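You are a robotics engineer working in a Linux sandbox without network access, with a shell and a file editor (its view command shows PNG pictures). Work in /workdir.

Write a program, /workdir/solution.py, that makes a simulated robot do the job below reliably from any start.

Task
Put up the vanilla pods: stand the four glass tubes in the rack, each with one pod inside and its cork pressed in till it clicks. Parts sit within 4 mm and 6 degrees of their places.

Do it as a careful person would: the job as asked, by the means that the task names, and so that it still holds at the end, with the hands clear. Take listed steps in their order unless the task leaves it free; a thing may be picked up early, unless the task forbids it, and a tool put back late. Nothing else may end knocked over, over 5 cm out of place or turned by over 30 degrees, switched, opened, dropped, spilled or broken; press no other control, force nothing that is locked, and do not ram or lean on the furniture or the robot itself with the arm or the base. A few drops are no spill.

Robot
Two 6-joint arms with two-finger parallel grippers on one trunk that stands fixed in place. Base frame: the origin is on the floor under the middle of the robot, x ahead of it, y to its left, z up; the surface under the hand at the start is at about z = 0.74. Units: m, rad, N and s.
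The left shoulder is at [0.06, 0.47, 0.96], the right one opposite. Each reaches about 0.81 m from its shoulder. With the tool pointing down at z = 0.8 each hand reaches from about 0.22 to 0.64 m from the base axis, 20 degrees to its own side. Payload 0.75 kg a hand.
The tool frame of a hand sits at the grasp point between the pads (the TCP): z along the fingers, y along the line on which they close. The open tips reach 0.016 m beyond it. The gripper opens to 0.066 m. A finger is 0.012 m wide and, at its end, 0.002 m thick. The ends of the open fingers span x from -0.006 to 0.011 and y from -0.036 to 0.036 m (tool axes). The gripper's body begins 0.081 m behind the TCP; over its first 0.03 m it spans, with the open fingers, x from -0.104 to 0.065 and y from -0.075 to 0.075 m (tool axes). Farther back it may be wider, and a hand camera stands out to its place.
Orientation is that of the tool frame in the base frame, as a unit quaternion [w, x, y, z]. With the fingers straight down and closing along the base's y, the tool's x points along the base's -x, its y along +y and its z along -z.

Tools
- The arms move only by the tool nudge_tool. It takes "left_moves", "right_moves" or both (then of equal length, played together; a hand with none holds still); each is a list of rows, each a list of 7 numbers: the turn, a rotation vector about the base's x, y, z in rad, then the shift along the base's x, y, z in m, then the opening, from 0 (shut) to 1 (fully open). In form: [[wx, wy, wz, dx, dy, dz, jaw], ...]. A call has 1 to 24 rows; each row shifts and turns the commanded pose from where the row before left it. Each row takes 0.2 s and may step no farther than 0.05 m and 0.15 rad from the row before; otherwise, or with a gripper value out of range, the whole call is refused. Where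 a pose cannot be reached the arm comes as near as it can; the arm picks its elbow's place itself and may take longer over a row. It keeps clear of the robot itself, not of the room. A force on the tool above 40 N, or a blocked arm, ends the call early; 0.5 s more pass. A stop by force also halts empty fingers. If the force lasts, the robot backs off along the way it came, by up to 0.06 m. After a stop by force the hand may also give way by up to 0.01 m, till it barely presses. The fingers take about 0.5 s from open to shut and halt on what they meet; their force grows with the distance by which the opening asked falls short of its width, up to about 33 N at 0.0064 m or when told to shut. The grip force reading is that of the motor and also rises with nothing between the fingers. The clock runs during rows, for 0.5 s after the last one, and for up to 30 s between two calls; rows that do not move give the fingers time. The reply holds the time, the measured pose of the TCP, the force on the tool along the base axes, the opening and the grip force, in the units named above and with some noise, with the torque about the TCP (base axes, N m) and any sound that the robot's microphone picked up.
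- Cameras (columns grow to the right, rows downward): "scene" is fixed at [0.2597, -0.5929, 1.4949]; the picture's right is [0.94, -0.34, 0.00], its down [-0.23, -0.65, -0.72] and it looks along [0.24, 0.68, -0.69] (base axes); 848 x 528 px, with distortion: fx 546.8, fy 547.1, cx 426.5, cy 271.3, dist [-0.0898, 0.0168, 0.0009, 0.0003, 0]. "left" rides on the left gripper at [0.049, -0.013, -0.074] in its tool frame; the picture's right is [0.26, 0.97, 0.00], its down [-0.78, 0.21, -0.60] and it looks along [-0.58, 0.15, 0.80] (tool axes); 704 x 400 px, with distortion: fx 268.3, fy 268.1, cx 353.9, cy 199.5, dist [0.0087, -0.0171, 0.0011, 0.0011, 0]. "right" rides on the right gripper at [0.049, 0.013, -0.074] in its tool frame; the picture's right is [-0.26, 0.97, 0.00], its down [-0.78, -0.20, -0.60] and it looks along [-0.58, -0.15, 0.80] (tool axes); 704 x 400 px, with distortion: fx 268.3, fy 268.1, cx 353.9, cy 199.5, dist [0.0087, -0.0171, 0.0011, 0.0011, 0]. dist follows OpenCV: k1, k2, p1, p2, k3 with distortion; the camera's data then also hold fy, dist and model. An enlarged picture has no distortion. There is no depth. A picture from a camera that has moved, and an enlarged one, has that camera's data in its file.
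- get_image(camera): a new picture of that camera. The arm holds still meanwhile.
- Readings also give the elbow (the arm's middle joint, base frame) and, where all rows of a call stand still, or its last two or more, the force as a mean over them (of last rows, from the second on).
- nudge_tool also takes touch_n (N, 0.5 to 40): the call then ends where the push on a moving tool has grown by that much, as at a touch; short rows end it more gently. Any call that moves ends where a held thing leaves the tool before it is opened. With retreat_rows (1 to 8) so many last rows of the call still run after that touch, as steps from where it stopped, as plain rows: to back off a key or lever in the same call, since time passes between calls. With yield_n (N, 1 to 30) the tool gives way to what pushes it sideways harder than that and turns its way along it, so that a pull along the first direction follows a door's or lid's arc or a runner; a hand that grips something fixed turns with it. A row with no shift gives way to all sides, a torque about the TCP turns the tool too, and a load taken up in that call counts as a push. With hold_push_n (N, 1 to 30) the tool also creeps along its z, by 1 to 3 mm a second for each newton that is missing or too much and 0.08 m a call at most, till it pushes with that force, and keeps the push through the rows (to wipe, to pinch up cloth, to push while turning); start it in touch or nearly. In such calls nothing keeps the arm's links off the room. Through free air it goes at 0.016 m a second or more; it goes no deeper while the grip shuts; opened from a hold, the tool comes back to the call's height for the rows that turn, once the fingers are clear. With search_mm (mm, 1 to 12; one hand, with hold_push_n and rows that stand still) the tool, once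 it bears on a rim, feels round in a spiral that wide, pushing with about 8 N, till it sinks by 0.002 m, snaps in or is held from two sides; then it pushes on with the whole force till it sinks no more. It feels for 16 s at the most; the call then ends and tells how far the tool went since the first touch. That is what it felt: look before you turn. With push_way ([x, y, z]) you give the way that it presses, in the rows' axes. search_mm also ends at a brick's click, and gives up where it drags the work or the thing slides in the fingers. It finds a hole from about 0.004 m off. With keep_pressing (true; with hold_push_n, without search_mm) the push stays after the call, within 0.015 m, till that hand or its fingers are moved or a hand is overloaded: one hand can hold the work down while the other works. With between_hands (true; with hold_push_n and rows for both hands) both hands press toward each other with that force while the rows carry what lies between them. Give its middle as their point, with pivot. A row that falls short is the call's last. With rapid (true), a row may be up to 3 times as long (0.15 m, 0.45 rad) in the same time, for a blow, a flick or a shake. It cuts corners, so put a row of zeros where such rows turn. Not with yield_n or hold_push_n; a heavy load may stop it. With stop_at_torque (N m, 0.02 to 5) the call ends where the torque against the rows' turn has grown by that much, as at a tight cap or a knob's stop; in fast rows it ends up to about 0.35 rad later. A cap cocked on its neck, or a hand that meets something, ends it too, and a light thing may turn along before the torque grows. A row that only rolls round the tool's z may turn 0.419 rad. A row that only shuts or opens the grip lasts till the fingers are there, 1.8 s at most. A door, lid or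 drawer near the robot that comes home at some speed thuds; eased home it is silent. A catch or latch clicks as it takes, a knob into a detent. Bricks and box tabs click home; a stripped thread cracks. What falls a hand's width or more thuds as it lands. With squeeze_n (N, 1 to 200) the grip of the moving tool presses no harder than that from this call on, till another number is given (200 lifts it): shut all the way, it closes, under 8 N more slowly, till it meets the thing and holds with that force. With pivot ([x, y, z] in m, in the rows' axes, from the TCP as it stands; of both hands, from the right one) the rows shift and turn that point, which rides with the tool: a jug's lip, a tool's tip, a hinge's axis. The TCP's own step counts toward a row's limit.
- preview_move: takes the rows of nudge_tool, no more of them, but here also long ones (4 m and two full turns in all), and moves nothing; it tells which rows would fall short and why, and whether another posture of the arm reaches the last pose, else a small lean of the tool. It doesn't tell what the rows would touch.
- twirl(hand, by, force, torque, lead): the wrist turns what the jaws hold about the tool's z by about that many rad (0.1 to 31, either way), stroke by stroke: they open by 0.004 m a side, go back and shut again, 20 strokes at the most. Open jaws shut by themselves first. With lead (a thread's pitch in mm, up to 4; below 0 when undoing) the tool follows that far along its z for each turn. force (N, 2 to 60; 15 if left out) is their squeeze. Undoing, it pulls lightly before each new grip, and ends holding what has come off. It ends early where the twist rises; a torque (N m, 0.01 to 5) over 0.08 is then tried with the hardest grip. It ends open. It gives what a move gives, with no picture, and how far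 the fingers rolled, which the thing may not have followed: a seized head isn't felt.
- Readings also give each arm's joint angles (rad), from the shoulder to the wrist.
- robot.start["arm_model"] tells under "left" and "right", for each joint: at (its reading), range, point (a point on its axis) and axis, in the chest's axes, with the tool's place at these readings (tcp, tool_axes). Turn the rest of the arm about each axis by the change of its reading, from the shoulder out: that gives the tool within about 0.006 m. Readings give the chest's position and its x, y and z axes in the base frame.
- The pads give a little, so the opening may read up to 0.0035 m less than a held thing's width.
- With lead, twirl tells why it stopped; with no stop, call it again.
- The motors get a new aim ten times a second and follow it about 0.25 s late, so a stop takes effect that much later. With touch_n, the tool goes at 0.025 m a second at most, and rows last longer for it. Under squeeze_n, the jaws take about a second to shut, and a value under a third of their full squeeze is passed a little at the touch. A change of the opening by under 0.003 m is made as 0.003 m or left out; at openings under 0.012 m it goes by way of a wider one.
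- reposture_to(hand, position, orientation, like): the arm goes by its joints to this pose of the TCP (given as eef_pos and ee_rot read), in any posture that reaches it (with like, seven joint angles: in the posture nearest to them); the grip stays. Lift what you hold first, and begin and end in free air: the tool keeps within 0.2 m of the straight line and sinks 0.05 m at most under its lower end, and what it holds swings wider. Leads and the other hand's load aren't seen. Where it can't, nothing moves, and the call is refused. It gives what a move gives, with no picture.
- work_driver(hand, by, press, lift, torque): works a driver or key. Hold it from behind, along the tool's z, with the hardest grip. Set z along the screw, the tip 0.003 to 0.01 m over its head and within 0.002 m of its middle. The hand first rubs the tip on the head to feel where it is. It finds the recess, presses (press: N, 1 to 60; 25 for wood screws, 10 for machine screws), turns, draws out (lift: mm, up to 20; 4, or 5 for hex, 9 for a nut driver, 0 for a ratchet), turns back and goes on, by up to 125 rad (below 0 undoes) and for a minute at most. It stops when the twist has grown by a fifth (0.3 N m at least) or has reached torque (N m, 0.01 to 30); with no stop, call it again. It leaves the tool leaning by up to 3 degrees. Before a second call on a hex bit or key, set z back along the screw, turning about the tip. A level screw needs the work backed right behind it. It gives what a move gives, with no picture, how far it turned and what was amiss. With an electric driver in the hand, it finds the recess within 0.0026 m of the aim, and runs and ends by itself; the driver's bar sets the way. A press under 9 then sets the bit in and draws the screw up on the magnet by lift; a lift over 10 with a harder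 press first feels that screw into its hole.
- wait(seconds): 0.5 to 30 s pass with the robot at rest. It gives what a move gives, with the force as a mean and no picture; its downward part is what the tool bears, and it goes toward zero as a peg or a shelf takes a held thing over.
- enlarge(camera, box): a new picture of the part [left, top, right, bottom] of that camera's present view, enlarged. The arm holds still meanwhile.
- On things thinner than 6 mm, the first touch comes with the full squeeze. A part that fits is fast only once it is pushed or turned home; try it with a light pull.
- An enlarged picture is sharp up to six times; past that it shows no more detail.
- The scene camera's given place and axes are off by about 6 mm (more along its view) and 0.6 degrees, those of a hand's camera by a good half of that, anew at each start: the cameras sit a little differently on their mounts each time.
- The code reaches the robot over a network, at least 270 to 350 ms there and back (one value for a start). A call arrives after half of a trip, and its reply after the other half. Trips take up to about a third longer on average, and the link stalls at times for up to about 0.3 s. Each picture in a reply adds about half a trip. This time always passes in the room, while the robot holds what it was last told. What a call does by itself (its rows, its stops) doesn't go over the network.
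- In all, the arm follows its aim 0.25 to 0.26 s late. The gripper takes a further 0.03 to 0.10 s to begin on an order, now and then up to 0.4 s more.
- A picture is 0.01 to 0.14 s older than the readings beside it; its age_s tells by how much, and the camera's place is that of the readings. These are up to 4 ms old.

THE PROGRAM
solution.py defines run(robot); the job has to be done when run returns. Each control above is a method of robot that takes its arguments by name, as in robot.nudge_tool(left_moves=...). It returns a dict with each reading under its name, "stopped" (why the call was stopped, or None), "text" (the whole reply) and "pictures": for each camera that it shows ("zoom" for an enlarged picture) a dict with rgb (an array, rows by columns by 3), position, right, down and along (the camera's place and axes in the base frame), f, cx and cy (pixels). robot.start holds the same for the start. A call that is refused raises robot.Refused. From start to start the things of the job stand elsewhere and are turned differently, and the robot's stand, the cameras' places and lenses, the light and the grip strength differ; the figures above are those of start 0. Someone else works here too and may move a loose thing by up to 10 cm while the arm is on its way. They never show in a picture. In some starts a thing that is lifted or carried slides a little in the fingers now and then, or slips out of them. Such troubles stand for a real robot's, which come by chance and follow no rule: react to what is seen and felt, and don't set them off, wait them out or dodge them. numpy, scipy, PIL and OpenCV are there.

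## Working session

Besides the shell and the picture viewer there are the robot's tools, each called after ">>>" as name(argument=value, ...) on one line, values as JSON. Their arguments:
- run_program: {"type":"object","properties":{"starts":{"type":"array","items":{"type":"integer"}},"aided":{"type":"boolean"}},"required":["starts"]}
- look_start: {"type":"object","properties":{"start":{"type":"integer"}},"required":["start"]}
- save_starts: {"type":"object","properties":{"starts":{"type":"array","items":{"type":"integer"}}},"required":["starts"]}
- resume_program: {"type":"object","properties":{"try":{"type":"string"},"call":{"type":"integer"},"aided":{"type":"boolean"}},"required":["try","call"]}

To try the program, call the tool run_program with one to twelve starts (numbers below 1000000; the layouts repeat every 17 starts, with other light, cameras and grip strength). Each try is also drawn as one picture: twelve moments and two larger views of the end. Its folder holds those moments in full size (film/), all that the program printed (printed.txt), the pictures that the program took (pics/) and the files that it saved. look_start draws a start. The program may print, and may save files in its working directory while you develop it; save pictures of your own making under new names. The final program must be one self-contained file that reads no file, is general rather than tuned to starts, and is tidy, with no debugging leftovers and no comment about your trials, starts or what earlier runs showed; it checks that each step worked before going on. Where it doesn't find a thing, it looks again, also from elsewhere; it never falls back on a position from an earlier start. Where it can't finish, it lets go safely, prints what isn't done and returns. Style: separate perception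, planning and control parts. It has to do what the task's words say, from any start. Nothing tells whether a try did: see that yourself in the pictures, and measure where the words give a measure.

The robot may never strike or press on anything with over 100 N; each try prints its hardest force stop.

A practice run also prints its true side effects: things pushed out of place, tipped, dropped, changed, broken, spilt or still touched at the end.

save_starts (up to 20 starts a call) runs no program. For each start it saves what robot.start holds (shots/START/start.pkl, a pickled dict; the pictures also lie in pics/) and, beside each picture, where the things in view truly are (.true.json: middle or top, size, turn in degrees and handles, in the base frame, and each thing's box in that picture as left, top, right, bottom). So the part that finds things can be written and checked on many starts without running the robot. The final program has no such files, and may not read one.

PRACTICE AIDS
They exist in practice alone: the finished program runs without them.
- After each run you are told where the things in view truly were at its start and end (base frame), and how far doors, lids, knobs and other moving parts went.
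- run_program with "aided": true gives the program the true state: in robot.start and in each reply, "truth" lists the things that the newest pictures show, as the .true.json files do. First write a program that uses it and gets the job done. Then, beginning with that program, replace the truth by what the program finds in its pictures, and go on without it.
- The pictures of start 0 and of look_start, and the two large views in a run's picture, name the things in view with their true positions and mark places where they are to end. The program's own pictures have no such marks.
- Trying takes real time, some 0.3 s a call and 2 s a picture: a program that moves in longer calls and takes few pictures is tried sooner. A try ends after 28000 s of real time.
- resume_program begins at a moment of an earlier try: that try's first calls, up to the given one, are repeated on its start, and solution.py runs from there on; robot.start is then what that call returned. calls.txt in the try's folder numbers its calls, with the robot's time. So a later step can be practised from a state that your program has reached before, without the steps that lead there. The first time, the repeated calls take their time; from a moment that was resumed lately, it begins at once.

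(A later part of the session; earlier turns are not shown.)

>>> run_program(starts=[35,38,40,42,43,47,49,51], aided=true)

```text
start 35: the program ran to its end; ended at 2406 s after 801 calls; force stops 0; side effects: none; picture: runs/020_start35/film.png
truly, at the start (base frame, m): tube rack middle [0.557, 0.077, 0.769], turned -141.0 degrees; glass tube middle [0.578, 0.442, 0.767], turned 86.0 degrees; glass tube middle [0.574, 0.386, 0.767], turned 86.0 degrees; glass tube middle [0.569, 0.323, 0.767], turned 86.0 degrees; glass tube middle [0.564, 0.263, 0.767], turned 86.0 degrees; whole vanilla pod middle [0.603, -0.121, 0.764], turned 90.0 degrees; whole vanilla pod middle [0.603, -0.173, 0.764], turned 90.0 degrees; whole vanilla pod middle [0.603, -0.225, 0.764], turned 90.0 degrees; whole vanilla pod middle [0.603, -0.277, 0.764], turned 90.0 degrees; cork middle [0.501, -0.047, 0.753], turned -90.0 degrees; cork middle [0.477, -0.254, 0.762], turned -15.0 degrees; cork middle [0.581, -0.321, 0.753], turned 97.0 degrees; cork middle [0.452, -0.32, 0.753], turned -175.0 degrees; pod board middle [0.568, -0.2, 0.753], turned -90.0 degrees
truly, at the end (base frame, m): tube rack middle [0.388, 0.044, 0.769], turned 168.0 degrees; glass tube middle [0.463, 0.027, 0.84], turned 8.0 degrees; glass tube middle [0.413, 0.038, 0.84], turned -22.0 degrees; glass tube middle [0.362, 0.049, 0.84], turned -8.0 degrees; glass tube middle [0.311, 0.06, 0.84], turned 34.0 degrees; whole vanilla pod middle [0.358, 0.049, 0.83], turned 154.0 degrees; whole vanilla pod middle [0.409, 0.037, 0.83], turned 178.0 degrees; whole vanilla pod middle [0.548, 0.06, 0.744], turned 140.0 degrees; whole vanilla pod middle [0.459, 0.026, 0.83], turned -179.0 degrees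; cork middle [0.501, -0.047, 0.753], turned -90.0 degrees; cork middle [0.362, 0.049, 0.924], turned -52.0 degrees; cork middle [0.413, 0.038, 0.924], turned 68.0 degrees; cork middle [0.463, 0.027, 0.924], turned 165.0 degrees
{('pod', 2): np.float64(0.6), ('tube', 4): np.float64(0.3)}
Setback: the part slipped out of the fingers.
Setback: the part slipped out of the fingers.
Setback: the pod is not within reach.
Setback: no pod is within reach.
Setback: no pod is within reach.
Setback: no pod is within reach.
Setback: no pod is within reach.
Setback: no pod is within reach.
Not done: pod at hole 1.
Not done: cork at hole 1.
Not done: click at hole 1.

start 38: the program ran to its end; ended at 2096 s after 763 calls; force stops 0; side effects: none; picture: runs/020_start38/film.png
truly, at the start (base frame, m): tube rack middle [0.541, 0.018, 0.769], turned -153.0 degrees; glass tube middle [0.562, 0.449, 0.767], turned 102.0 degrees; glass tube middle [0.573, 0.393, 0.767], turned 102.0 degrees; glass tube middle [0.587, 0.331, 0.767], turned 102.0 degrees; glass tube middle [0.599, 0.273, 0.767], turned 102.0 degrees; whole vanilla pod middle [0.603, -0.121, 0.764], turned 90.0 degrees; whole vanilla pod middle [0.603, -0.173, 0.764], turned 90.0 degrees; whole vanilla pod middle [0.603, -0.225, 0.764], turned 90.0 degrees; whole vanilla pod middle [0.603, -0.277, 0.764], turned 90.0 degrees; cork middle [0.508, -0.175, 0.762], turned 0.0 degrees; cork middle [0.626, -0.365, 0.753], turned -139.0 degrees; cork middle [0.46, -0.208, 0.762], turned -124.0 degrees; cork middle [0.45, -0.105, 0.762], turned -178.0 degrees; pod board middle [0.568, -0.2, 0.753], turned -90.0 degrees
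truly, at the end (base frame, m): tube rack middle [0.411, 0.019, 0.769], turned 169.0 degrees; glass tube middle [0.487, 0.004, 0.84], turned 10.0 degrees; glass tube middle [0.437, 0.014, 0.84], turned -9.0 degrees; glass tube middle [0.386, 0.024, 0.84], turned 1.0 degrees; glass tube middle [0.335, 0.034, 0.84], turned -5.0 degrees; whole vanilla pod middle [0.331, 0.034, 0.83], turned 171.0 degrees; whole vanilla pod middle [0.381, 0.023, 0.83], turned 170.0 degrees; whole vanilla pod middle [0.432, 0.014, 0.83], turned 161.0 degrees; whole vanilla pod middle [0.483, 0.001, 0.83], turned 174.0 degrees; cork middle [0.437, 0.014, 0.924], turned 60.0 degrees; cork middle [0.335, 0.034, 0.924], turned -110.0 degrees; cork middle [0.487, 0.004, 0.924], turned -162.0 degrees; cork middle [0.386, 0.024, 0.924], turned 29.0 degrees
{('pod', 3): np.float64(0.0), ('cork', 3): np.float64(0.6)}
Setback: the part slipped out of the fingers.
Setback: the part slipped out of the fingers.
All four tubes stand in the rack, each with a pod inside and its cork clicked in.

start 40: the program did not end by itself; ended at 1486 s after 503 calls; force stops 1, the hardest at 40 N; side effects: none; picture: runs/020_start40/film.png
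truly, at the start (base frame, m): tube rack middle [0.563, 0.07, 0.769], turned 32.0 degrees; glass tube middle [0.591, 0.448, 0.767], turned 82.0 degrees; glass tube middle [0.583, 0.392, 0.767], turned 82.0 degrees; glass tube middle [0.573, 0.329, 0.767], turned 82.0 degrees; glass tube middle [0.565, 0.27, 0.767], turned 82.0 degrees; whole vanilla pod middle [0.603, -0.121, 0.764], turned 90.0 degrees; whole vanilla pod middle [0.603, -0.173, 0.764], turned 90.0 degrees; whole vanilla pod middle [0.603, -0.225, 0.764], turned 90.0 degrees; whole vanilla pod middle [0.603, -0.277, 0.764], turned 90.0 degrees; cork middle [0.433, -0.145, 0.753], turned -5.0 degrees; cork middle [0.478, -0.174, 0.763], turned -90.0 degrees; cork middle [0.674, -0.32, 0.753], turned -54.0 degrees; cork middle [0.377, -0.297, 0.753], turned 62.0 degrees; tube board middle [0.578, 0.361, 0.751], turned -98.0 degrees; pod board middle [0.568, -0.2, 0.753], turned -90.0 degrees
truly, at the end (base frame, m): tube rack middle [0.388, 0.037, 0.769], turned -6.0 degrees; glass tube middle [0.466, 0.027, 0.84], turned 14.0 degrees; glass tube middle [0.31, 0.046, 0.84], turned -29.0 degrees; glass tube middle [0.363, 0.039, 0.84], turned -3.0 degrees; glass tube middle [0.414, 0.034, 0.84], turned 3.0 degrees; whole vanilla pod middle [0.392, -0.031, 0.743], turned -101.0 degrees; whole vanilla pod middle [0.359, 0.039, 0.83], turned 180.0 degrees; whole vanilla pod middle [0.462, 0.027, 0.83], turned 165.0 degrees; whole vanilla pod middle [0.41, 0.031, 0.83], turned -166.0 degrees; cork middle [0.433, -0.145, 0.753], turned -5.0 degrees; cork middle [0.478, -0.174, 0.763], turned -90.0 degrees; cork middle [0.674, -0.32, 0.753], turned -54.0 degrees; cork middle [0.377, -0.297, 0.753],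 turned 62.0 degrees
Setback: the right arm stopped: stopped in row 4 (right hand): the force on the tool passed its limit at 40 N (the readings are from after the stop); the commanded pose is now the measured one.
{('pod', 4): np.float64(0.6), ('cork', 1): np.float64(0.6)}
Setback: the part slipped out of the fingers.
Setback: no pod is within reach.
Setback: no pod is within reach.
Setback: no pod is within reach.

start 42: the program ran to its end; ended at 2143 s after 752 calls; force stops 0; side effects: none; picture: runs/020_start42/film.png
truly, at the start (base frame, m): tube rack middle [0.579, 0.098, 0.769], turned -31.0 degrees; glass tube middle [0.57, 0.44, 0.767], turned 84.0 degrees; glass tube middle [0.564, 0.384, 0.767], turned 84.0 degrees; glass tube middle [0.557, 0.32, 0.767], turned 84.0 degrees; glass tube middle [0.55, 0.261, 0.767], turned 84.0 degrees; whole vanilla pod middle [0.604, -0.102, 0.764], turned 91.0 degrees; whole vanilla pod middle [0.605, -0.154, 0.764], turned 91.0 degrees; whole vanilla pod middle [0.606, -0.206, 0.764], turned 91.0 degrees; whole vanilla pod middle [0.607, -0.258, 0.764], turned 91.0 degrees; cork middle [0.411, -0.092, 0.754], turned 110.0 degrees; cork middle [0.607, -0.345, 0.753], turned -132.0 degrees; cork middle [0.481, -0.18, 0.762], turned 114.0 degrees; cork middle [0.506, -0.258, 0.762], turned 135.0 degrees; pod board middle [0.571, -0.182, 0.753], turned -89.0 degrees; tube board middle [0.56, 0.352, 0.751], turned -96.0 degrees
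truly, at the end (base frame, m): tube rack middle [0.396, 0.026, 0.769], turned -13.0 degrees; glass tube middle [0.471, 0.008, 0.84], turned 12.0 degrees; glass tube middle [0.421, 0.02, 0.84], turned -19.0 degrees; glass tube middle [0.37, 0.031, 0.84], turned -6.0 degrees; glass tube middle [0.32, 0.043, 0.84], turned -12.0 degrees; whole vanilla pod middle [0.366, 0.03, 0.83], turned 162.0 degrees; whole vanilla pod middle [0.417, 0.021, 0.83], turned 149.0 degrees; whole vanilla pod middle [0.546, 0.086, 0.743], turned 157.0 degrees; whole vanilla pod middle [0.467, 0.008, 0.83], turned 161.0 degrees; cork middle [0.471, 0.008, 0.924], turned -90.0 degrees; cork middle [0.607, -0.345, 0.753], turned -132.0 degrees; cork middle [0.421, 0.02, 0.924], turned 105.0 degrees; cork middle [0.37, 0.031, 0.924], turned -150.0 degrees; tube board middle [0.56, 0.35, 0.751], turned -96.0 degrees
{('pod', 1): np.float64(0.6), ('tube', 3): np.float64(0.0)}
Setback: the part slipped out of the fingers.
Setback: the part slipped out of the fingers.
Setback: the pod is not where it was seen.
Setback: the pod is not where it was seen.
Setback: the pod is not where it was seen.
Setback: the pod is not where it was seen.
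Setback: no pod is within reach.
Setback: no pod is within reach.
Not done: pod at hole 1.
Not done: cork at hole 1.
Not done: click at hole 1.

start 43: the program ran to its end; ended at 2842 s after 949 calls; force stops 0; side effects: none; picture: runs/020_start43/film.png
truly, at the start (base frame, m): tube rack middle [0.606, 0.115, 0.769], turned 94.0 degrees; glass tube middle [0.572, 0.492, 0.767], turned 84.0 degrees; glass tube middle [0.566, 0.436, 0.767], turned 84.0 degrees; glass tube middle [0.559, 0.373, 0.767], turned 84.0 degrees; glass tube middle [0.553, 0.313, 0.767], turned 84.0 degrees; whole vanilla pod middle [0.603, -0.071, 0.764], turned 90.0 degrees; whole vanilla pod middle [0.603, -0.123, 0.764], turned 90.0 degrees; whole vanilla pod middle [0.603, -0.175, 0.764], turned 90.0 degrees; whole vanilla pod middle [0.603, -0.227, 0.764], turned 90.0 degrees; cork middle [0.478, -0.072, 0.763], turned -90.0 degrees; cork middle [0.478, -0.124, 0.763], turned -90.0 degrees; cork middle [0.478, -0.176, 0.763], turned -90.0 degrees; cork middle [0.463, -0.249, 0.762], turned -4.0 degrees; pod board middle [0.568, -0.15, 0.753], turned -90.0 degrees
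truly, at the end (base frame, m): tube rack middle [0.384, 0.051, 0.769], turned 174.0 degrees; glass tube middle [0.358, 0.054, 0.84], turned 9.0 degrees; glass tube middle [0.462, 0.042, 0.84], turned -4.0 degrees; glass tube middle [0.41, 0.048, 0.84], turned -2.0 degrees; glass tube middle [0.306, 0.059, 0.84], turned 47.0 degrees; whole vanilla pod middle [0.354, 0.053, 0.83], turned 171.0 degrees; whole vanilla pod middle [0.405, 0.046, 0.83], turned 165.0 degrees; whole vanilla pod middle [0.458, 0.04, 0.83], turned -178.0 degrees; whole vanilla pod middle [0.56, 0.007, 0.745], turned -102.0 degrees; cork middle [0.358, 0.054, 0.924], turned -56.0 degrees; cork middle [0.41, 0.048, 0.924], turned -152.0 degrees; cork middle [0.462, 0.042, 0.924], turned -113.0 degrees; cork middle [0.4, -0.229, 0.753], turned 146.0 degrees; tube board middle [0.563, 0.404, 0.751], turned -96.0 degrees
Setback: the fingers met something on their way.
{('pod', 1): np.float64(0.85), ('tube', 4): np.float64(0.3)}
Setback: the part slipped out of the fingers.
Setback: no tube is within reach.
Setback: no loose tube is in sight.
Setback: no loose tube is in sight.
Setback: the part slipped out of the fingers.
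Setback: the right arm stopped: stopped in row 6 (right hand): the held thing left the tool; the commanded pose is now the measured one.
Setback: no pod is within reach.
Setback: no pod is within reach.
Setback: no pod is within reach.
Setback: the pod is not where it was seen.
Setback: the pod is not where it was seen.
Not done: pod at hole 1.
Not done: cork at hole 1.
Not done: click at hole 1.

start 47: the program ran to its end; ended at 2149 s after 700 calls; force stops 0; side effects: podrack cork is still touched; picture: runs/020_start47/film.png
truly, at the start (base frame, m): tube rack middle [0.584, 0.072, 0.769], turned 5.0 degrees; glass tube middle [0.564, 0.442, 0.767], turned 94.0 degrees; glass tube middle [0.568, 0.385, 0.767], turned 94.0 degrees; glass tube middle [0.572, 0.322, 0.767], turned 94.0 degrees; glass tube middle [0.576, 0.262, 0.767], turned 94.0 degrees; whole vanilla pod middle [0.602, -0.128, 0.764], turned 90.0 degrees; whole vanilla pod middle [0.602, -0.18, 0.764], turned 90.0 degrees; whole vanilla pod middle [0.602, -0.232, 0.764], turned 90.0 degrees; whole vanilla pod middle [0.603, -0.284, 0.764], turned 90.0 degrees; cork middle [0.404, -0.261, 0.754], turned 67.0 degrees; cork middle [0.453, -0.149, 0.762], turned -169.0 degrees; cork middle [0.632, -0.316, 0.762], turned 91.0 degrees; cork middle [0.503, -0.31, 0.762], turned -176.0 degrees; pod board middle [0.567, -0.207, 0.753], turned -90.0 degrees; tube board middle [0.57, 0.354, 0.751], turned -86.0 degrees
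truly, at the end (base frame, m): tube rack middle [0.409, 0.009, 0.769], turned -11.0 degrees; glass tube middle [0.383, 0.015, 0.84], turned -6.0 degrees; glass tube middle [0.486, -0.006, 0.84], turned -5.0 degrees; glass tube middle [0.434, 0.005, 0.84], turned 1.0 degrees; glass tube middle [0.332, 0.025, 0.84], turned -15.0 degrees; whole vanilla pod middle [0.379, 0.015, 0.83], turned 169.0 degrees; whole vanilla pod middle [0.336, 0.025, 0.83], turned 16.0 degrees; whole vanilla pod middle [0.482, -0.005, 0.83], turned 159.0 degrees; whole vanilla pod middle [0.43, 0.006, 0.83], turned 155.0 degrees; cork middle [0.404, -0.261, 0.754], turned 67.0 degrees; cork middle [0.454, -0.149, 0.762], turned -169.0 degrees; cork middle [0.632, -0.316, 0.762], turned 91.0 degrees; cork middle [0.206, -0.616, 1.038], turned 177.0 degrees; tube board middle [0.57, 0.352, 0.751], turned -86.0 degrees
Setback: the rack is not where it was seen.
{('pod', 2): np.float64(0.3), ('cork', 1): np.float64(0.0)}
Setback: the part slipped out of the fingers.
Setback: the part slipped out of the fingers.
Setback: the place is not seen where it was.
Setback: the place is not seen where it was.
Setback: the place is not seen where it was.
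Setback: the place is not seen where it was.
Setback: there is no place to lay the cork down.
Setback: there is no place to lay the cork down.
Setback: there is no place to lay the cork down.
Setback: there is no place to lay the cork down.
Setback: there is no place to lay the cork down.
Traceback (most recent call last):
  File "solution.py", line 2344, in g
    try: r=f(self,*a,**k)
           ~^^^^^^^^^^^^^
  File "solution.py", line 2066, in lay_down
    raise Setback(f"there is no place to lay the {kind} down")
<run_path>.Setback: there is no place to lay the cork down

During handling of the above exception, another exception occurred:

Traceback (most recent call last):
  File "solution.py", line 2411, in run
    try: _run(REC)
         ~~~~^^^^^
  File "solution.py", line 2262, in run
    job.work()
    ~~~~~~~~^^
  File "solution.py", line 2237, in work
    while self.advance():
          ~~~~~~~~~~~~^^
  File "solution.py", line 2215, in advance
    self.lay_down(holder, hole or 0)
    ~~~~~~~~~~~~~^^^^^^^^^^^^^^^^^^^
  File "solution.py", line 2347, in g
    if sum(self.setbacks.values())>=CAP: raise RuntimeError('dev cap')
                                         ^^^^^^^^^^^^^^^^^^^^^^^^^^^^^
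RuntimeError: dev cap

start 49: the program ran to its end; ended at 1916 s after 739 calls; force stops 0; side effects: none; picture: runs/020_start49/film.png
truly, at the start (base frame, m): tube rack middle [0.553, 0.071, 0.769], turned 26.0 degrees; glass tube middle [0.604, 0.445, 0.767], turned 80.0 degrees; glass tube middle [0.594, 0.389, 0.767], turned 80.0 degrees; glass tube middle [0.583, 0.326, 0.767], turned 80.0 degrees; glass tube middle [0.573, 0.267, 0.767], turned 80.0 degrees; whole vanilla pod middle [0.597, -0.115, 0.764], turned 93.0 degrees; whole vanilla pod middle [0.6, -0.167, 0.764], turned 93.0 degrees; whole vanilla pod middle [0.603, -0.219, 0.764], turned 93.0 degrees; whole vanilla pod middle [0.606, -0.271, 0.764], turned 93.0 degrees; cork middle [0.494, -0.129, 0.762], turned 104.0 degrees; cork middle [0.475, -0.175, 0.763], turned -87.0 degrees; cork middle [0.45, -0.261, 0.762], turned 21.0 degrees; cork middle [0.482, -0.323, 0.752], turned -154.0 degrees; pod board middle [0.567, -0.196, 0.753], turned -87.0 degrees; tube board middle [0.589, 0.358, 0.751], turned -100.0 degrees
truly, at the end (base frame, m): tube rack middle [0.41, 0.044, 0.769], turned -7.0 degrees; glass tube middle [0.384, 0.047, 0.84], turned -7.0 degrees; glass tube middle [0.487, 0.033, 0.84], turned -6.0 degrees; glass tube middle [0.436, 0.041, 0.84], turned 1.0 degrees; glass tube middle [0.333, 0.054, 0.84], turned -2.0 degrees; whole vanilla pod middle [0.381, 0.049, 0.83], turned 150.0 degrees; whole vanilla pod middle [0.337, 0.055, 0.83], turned 23.0 degrees; whole vanilla pod middle [0.432, 0.044, 0.83], turned 169.0 degrees; whole vanilla pod middle [0.484, 0.035, 0.83], turned 171.0 degrees; cork middle [0.333, 0.054, 0.924], turned -111.0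 degrees; cork middle [0.384, 0.047, 0.924], turned -134.0 degrees; cork middle [0.487, 0.033, 0.924], turned 128.0 degrees; cork middle [0.436, 0.041, 0.924], turned 29.0 degrees
{('pod', 3): np.float64(0.3), ('tube', 4): np.float64(0.0)}
Setback: the part slipped out of the fingers.
Setback: the part slipped out of the fingers.
All four tubes stand in the rack, each with a pod inside and its cork clicked in.

start 51: the program ran to its end; ended at 3601 s after 1082 calls; force stops 0; side effects: none; picture: runs/020_start51/film.png
truly, at the start (base frame, m): tube rack middle [0.553, 0.194, 0.769], turned 176.0 degrees; glass tube middle [0.566, 0.492, 0.767], turned 95.0 degrees; glass tube middle [0.571, 0.436, 0.767], turned 95.0 degrees; glass tube middle [0.577, 0.373, 0.767], turned 95.0 degrees; glass tube middle [0.582, 0.313, 0.767], turned 95.0 degrees; whole vanilla pod middle [0.61, -0.067, 0.764], turned 90.0 degrees; whole vanilla pod middle [0.61, -0.119, 0.764], turned 90.0 degrees; whole vanilla pod middle [0.611, -0.171, 0.764], turned 90.0 degrees; whole vanilla pod middle [0.611, -0.223, 0.764], turned 90.0 degrees; cork middle [0.461, -0.048, 0.762], turned 89.0 degrees; cork middle [0.562, -0.309, 0.753], turned 109.0 degrees; cork middle [0.486, -0.097, 0.762], turned 75.0 degrees; cork middle [0.486, -0.225, 0.763], turned -90.0 degrees; pod board middle [0.575, -0.146, 0.753], turned -90.0 degrees; tube board middle [0.574, 0.404, 0.751], turned -85.0 degrees
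truly, at the end (base frame, m): tube rack middle [0.401, 0.054, 0.769], turned 173.0 degrees; glass tube middle [0.478, 0.045, 0.84], turned 17.0 degrees; glass tube middle [0.426, 0.051, 0.84], turned -19.0 degrees; glass tube middle [0.324, 0.064, 0.84], turned -85.0 degrees; glass tube middle [0.375, 0.058, 0.84], turned -6.0 degrees; whole vanilla pod middle [0.324, 0.068, 0.83], turned 93.0 degrees; whole vanilla pod middle [0.371, 0.059, 0.83], turned 163.0 degrees; whole vanilla pod middle [0.422, 0.051, 0.83], turned 172.0 degrees; whole vanilla pod middle [0.477, 0.04, 0.83], turned -114.0 degrees; cork middle [0.426, 0.051, 0.925], turned -172.0 degrees; cork middle [0.375, 0.058, 0.925], turned 30.0 degrees; cork middle [0.497, -0.065, 0.769], turned 66.0 degrees; cork middle [0.478, 0.045, 0.925], turned -98.0 degrees; tube board middle [0.574, 0.405, 0.751], turned -85.0 degrees
{('pod', 1): np.float64(0.0), ('tube', 3): np.float64(0.3)}
Setback: the part slipped out of the fingers.
Setback: the part slipped out of the fingers.
Setback: the place is not seen where it was.
Setback: the fingers met something on their way.
Setback: the cork is not where it was seen.
Setback: the cork is not where it was seen.
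Setback: the cork is not where it was seen.
Setback: the cork is not where it was seen.
Setback: the cork is not where it was seen.
Setback: no loose cork is in sight.
Setback: the cork is not where it was seen.
Setback: the cork is not where it was seen.
Traceback (most recent call last):
  File "solution.py", line 2344, in g
    try: r=f(self,*a,**k)
           ~^^^^^^^^^^^^^
  File "solution.py", line 1996, in choose
    raise Setback(f"no {kind} is within reach" if parts else f"no loose {kind} is in sight")
<run_path>.Setback: no loose cork is in sight

During handling of the above exception, another exception occurred:

Traceback (most recent call last):
  File "solution.py", line 2411, in run
    try: _run(REC)
         ~~~~^^^^^
  File "solution.py", line 2262, in run
    job.work()
    ~~~~~~~~^^
  File "solution.py", line 2237, in work
    while self.advance():
          ~~~~~~~~~~~~^^
  File "solution.py", line 2226, in advance
    self.fetch(stage, hole)
    ~~~~~~~~~~^^^^^^^^^^^^^
  File "solution.py", line 2378, in fetch
    _fetch(self,kind,hole); COUNT[kind]+=1
    ~~~~~~^^^^^^^^^^^^^^^^
  File "solution.py", line 2344, in g
    try: r=f(self,*a,**k)
           ~^^^^^^^^^^^^^
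  File "solution.py", line 2026, in fetch
    hand, part, pick = self.choose(kind, hole)
                       ~~~~~~~~~~~^^^^^^^^^^^^
  File "solution.py", line 2347, in g
    if sum(self.setbacks.values())>=CAP: raise RuntimeError('dev cap')
                                         ^^^^^^^^^^^^^^^^^^^^^^^^^^^^^
RuntimeError: dev cap
```

```bash
cd /workdir; cat /tmp/o1; ls runs/020_start40; tail -5 runs/020_start40/printed.txt; tail -3 runs/020_start40/calls.txt; tail -12 runs/020_start40/spy.txt | cut -c1-160; grep -B8 -A6 'passed its' runs/020_start40/spy.txt | cut -c1-160 | head -24
```

```text
start31  t0.51 t0.54 t0.59 t0.58 p0.80 p0.75 p0.75 p0.70 c0.61 c0.65 c0.65 c0.42 6s
start19  t0.52 t0.54 t0.55 t0.55 p0.77 p0.71 p0.66 p0.62 p0.73 p0.79 c0.61 c0.51 c0.60 c0.51 c0.59 c0.43 5s
start20  t0.48 t0.49 t0.49 t0.49 p0.85 p0.87 p0.86 p0.33(456: 84mm 87°) 483:None(was None) p0.75 c0.58 c0.55 c0.49 c0.58 c0.56 c0.47 2s
start24  t0.59 t0.56 t0.54 t0.57 t0.40 p0.79 p0.85 p0.82 p0.86 p0.85 c0.65 c0.62 c0.58 c0.62 c0.68 c0.63 7s
start27  t0.44 t0.49 t0.43 t0.42 p0.83 p0.85 p0.76 p0.86 c0.58 c0.64 c0.45 c0.52 19s
start33  t0.44 t0.43 t0.43 t0.44 p0.83 p0.81 p0.86 p0.85 c0.42 c0.45(431: 3mm 14°) c0.48 c0.64 c0.67 c0.46 c0.40 c0.58 5s
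start29  t0.45 t0.43 t0.41 t0.36 p0.69 p0.71 p0.67 412:None(was None) 435:None(was None) 5s
start34  t0.48 t0.50 t0.47 t0.48 p0.82 p0.82 p0.82 p0.80 437:None(was None) 495:None(was None) 10s
start11  t0.52 t0.54 t0.47 t0.54 p0.72 p0.83 p0.76 p0.73 c0.62 c0.54 c0.60 c0.62 c0.39 c0.62 c0.38 11s
start5  t0.55 t0.60 t0.60 t0.59 p0.72 p0.79 p0.77 p0.77 c0.61 c0.62 c0.61 c0.58 c0.54 c0.59 2s
start31  t0.52 t0.44 t0.40 t0.46 t0.40 p0.62 p0.53 p0.58 p0.56 p0.54 c0.52 c0.54 c0.46 c0.53 2s
start19  t0.44 t0.48 t0.40 t0.46 p0.46 p0.43 p0.62 p0.69 p0.64 c0.31 c0.47 c0.56 c0.57 3s
start20  t0.32 t0.35 t0.26 t0.32 t0.28 t0.36 p0.55 p0.49 p0.50 p0.44 c0.48 c0.50 c0.37 c0.46 3s
start24  t0.47 t0.51 t0.47 t0.47 t0.51 p0.63 p0.44 p0.63 p0.59 c0.37 c0.40 c0.48 c0.50 5s
start27  t0.43 t0.47 t0.35 t0.45 p0.43 p0.55 p0.67 p0.63 p0.65 c0.54 c0.49 c0.44 c0.51 5s
start33  t0.32 t0.31 t0.36 t0.26 p0.50 p0.55 p0.51 p0.49 c0.42 c0.35 c0.40 c0.40 c0.29 c0.44 3s
calls.txt
film
film.png
log.pkl
pics
printed.txt
solution.py
spy.txt
{('pod', 4): np.float64(0.6), ('cork', 1): np.float64(0.6)}
Setback: the part slipped out of the fingers.
Setback: no pod is within reach.
Setback: no pod is within reach.
Setback: no pod is within reach.
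501 1474.9 s enlarge
502 1480.2 s nudge_tool
503 1485.9 s enlarge
474 SETBACK in choose no pod is within reach
474 survey t=1366 cpu=377
476   rack [-0.0 -0.0 -0.5]
490     hole 0 tube 0.58 cork 0.00 shadow ['l 0.04', 'l 0.04']
490     hole 1 tube 0.52 cork 0.01 shadow ['l 0.44', 'l 0.59']
490     hole 2 tube 0.44 cork 0.01 shadow ['l 0.36', 'l 0.29']
490     hole 3 tube 0.41 cork 0.01 shadow ['l 0.36', 'l 0.30']
490   world rack [ 0.392  0.031 -0.121] [0.5 -1.6] t|tp|tp|tp
490     pod 0.28 err[0.8 31.7 20.3] tilt 88/90
490     cork 0.60 err[0.8 -0.2 -0.3] tilt 1/0; 0.59 err[1.4 0.4 -1.6] tilt 1/0; 0.57 err[-0.3 0.2 0.7] tilt 1/0; 0.57 err[1.3 -0.2 -0.6] tilt 180/180
490 fetch pod 0 t=1410 cpu=423
490 search pod t=1410 cpu=423
60 survey t=157 cpu=8
62   rack [0.1 -0.1 0.0]
68   world rack [0.567 0.064 0.543] [0.1 0.2] |||
68     tube 0.48 err[-0.1 -0.1 -0.2] tilt 90/90; 0.47 err[-0.1 -0.3 0.0] tilt 90/90; 0.44 err[0.8 0.2 -0.2] tilt 90/90; 0.41 err[-0.1 0.2 -0.1] tilt 90/90
68     pod 0.74 err[-0.2 -0.6 0.4] tilt 89/90; 0.71 err[0.2 -1.0 0.5] tilt 89/90; 0.70 err[0.1 -0.7 0.4] tilt 89/90; 0.62 err[2.1 -0.7 0.5] tilt 92/90
68     cork 0.62 err[0.6 -0.2 0.5] tilt 0/0; 0.62 err[0.8 -0.6 1.3] tilt 179/180; 0.59 err[1.5 0.5 -1.2] tilt 2/0; 0.57 err[-0.3 0.2 0.5] tilt 1/0
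68 draw_rack t=157 cpu=39
72   rack [-0.3 0.5 -2.9]
78     stopped in row 4 (right hand): the force on the tool passed its limit at 40 N (the readings are from [-1. -1.  0.] [-21. -26.   4.]
82 SETBACK in draw_rack the right arm stopped: stopped in row 4 (right hand): the force on the tool passed its limit at 40 N (the readings are from after the st
82 survey t=227 cpu=40
85   moved rack [0.006 0.003 0.022]
86   rack [-0.7 -1.7 -0.7]
92   world rack [0.561 0.058 0.524] [-0.3 -0.7] |||
92     tube 0.48 err[-0.0 -0.2 0.0] tilt 90/90; 0.46 err[-0.2 -0.3 0.1] tilt 90/90; 0.44 err[0.6 0.1 -0.0] tilt 90/90; 0.42 err[-0.1 0.3 -0.0] tilt 90/90
92     pod 0.73 err[-0.2 -0.5 0.4] tilt 89/90; 0.71 err[0.1 -1.0 0.5] tilt 89/90; 0.69 err[-0.1 -0.8 0.5] tilt 89/90; 0.67 err[0.3 -0.7 0.2] tilt 89/90
```

```bash
cd /workdir; ls; ls runs | tail -30; wc src/*; cat dev/build.sh; cat dev/brief.sh
```

```text
dev
pics
runs
shots
solution.py
src
start0
tmp
012_start9
013_start9
014_start9
015_start9
016_start0
016_start11
016_start12
016_start3
017_start0
017_start12
017_start9
018_start11
018_start14
018_start5
019_start19
019_start20
019_start24
019_start27
019_start29
019_start31
019_start33
019_start34
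020_start35
020_start38
020_start40
020_start42
020_start43
020_start47
020_start49
020_start51
   283   1590  11794 src/a_model.py
   472   3316  26038 src/b_parts.py
   346   2116  17685 src/b_see.py
   513   3406  26014 src/c_plan.py
   215   1097  10298 src/d_control.py
   434   2177  22115 src/e_job.py
  2263  13702 113944 total
#!/bin/bash
cd /workdir/src; cat a_model.py b_see.py b_parts.py c_plan.py d_control.py $(ls e_job.py 2>/dev/null) > ../solution.py
for f in "$@"; do cat ../dev/$f.py >> ../solution.py; done
python -c "import ast;ast.parse(open('../solution.py').read())"; wc -l ../solution.py
#!/bin/bash
# brief.sh RUN [from] [to]
awk -v a=${2:-0} -v b=${3:-99999} '$1>=a && $1<=b' /workdir/runs/$1/spy.txt | grep -v -E '^[0-9]+ +(hole|tube 0|pod 0|rack|heard: thud|width)' | sed -e 's/ cpu=[0-9]*//' -e 's/  */ /g' | cut -c1-170
```

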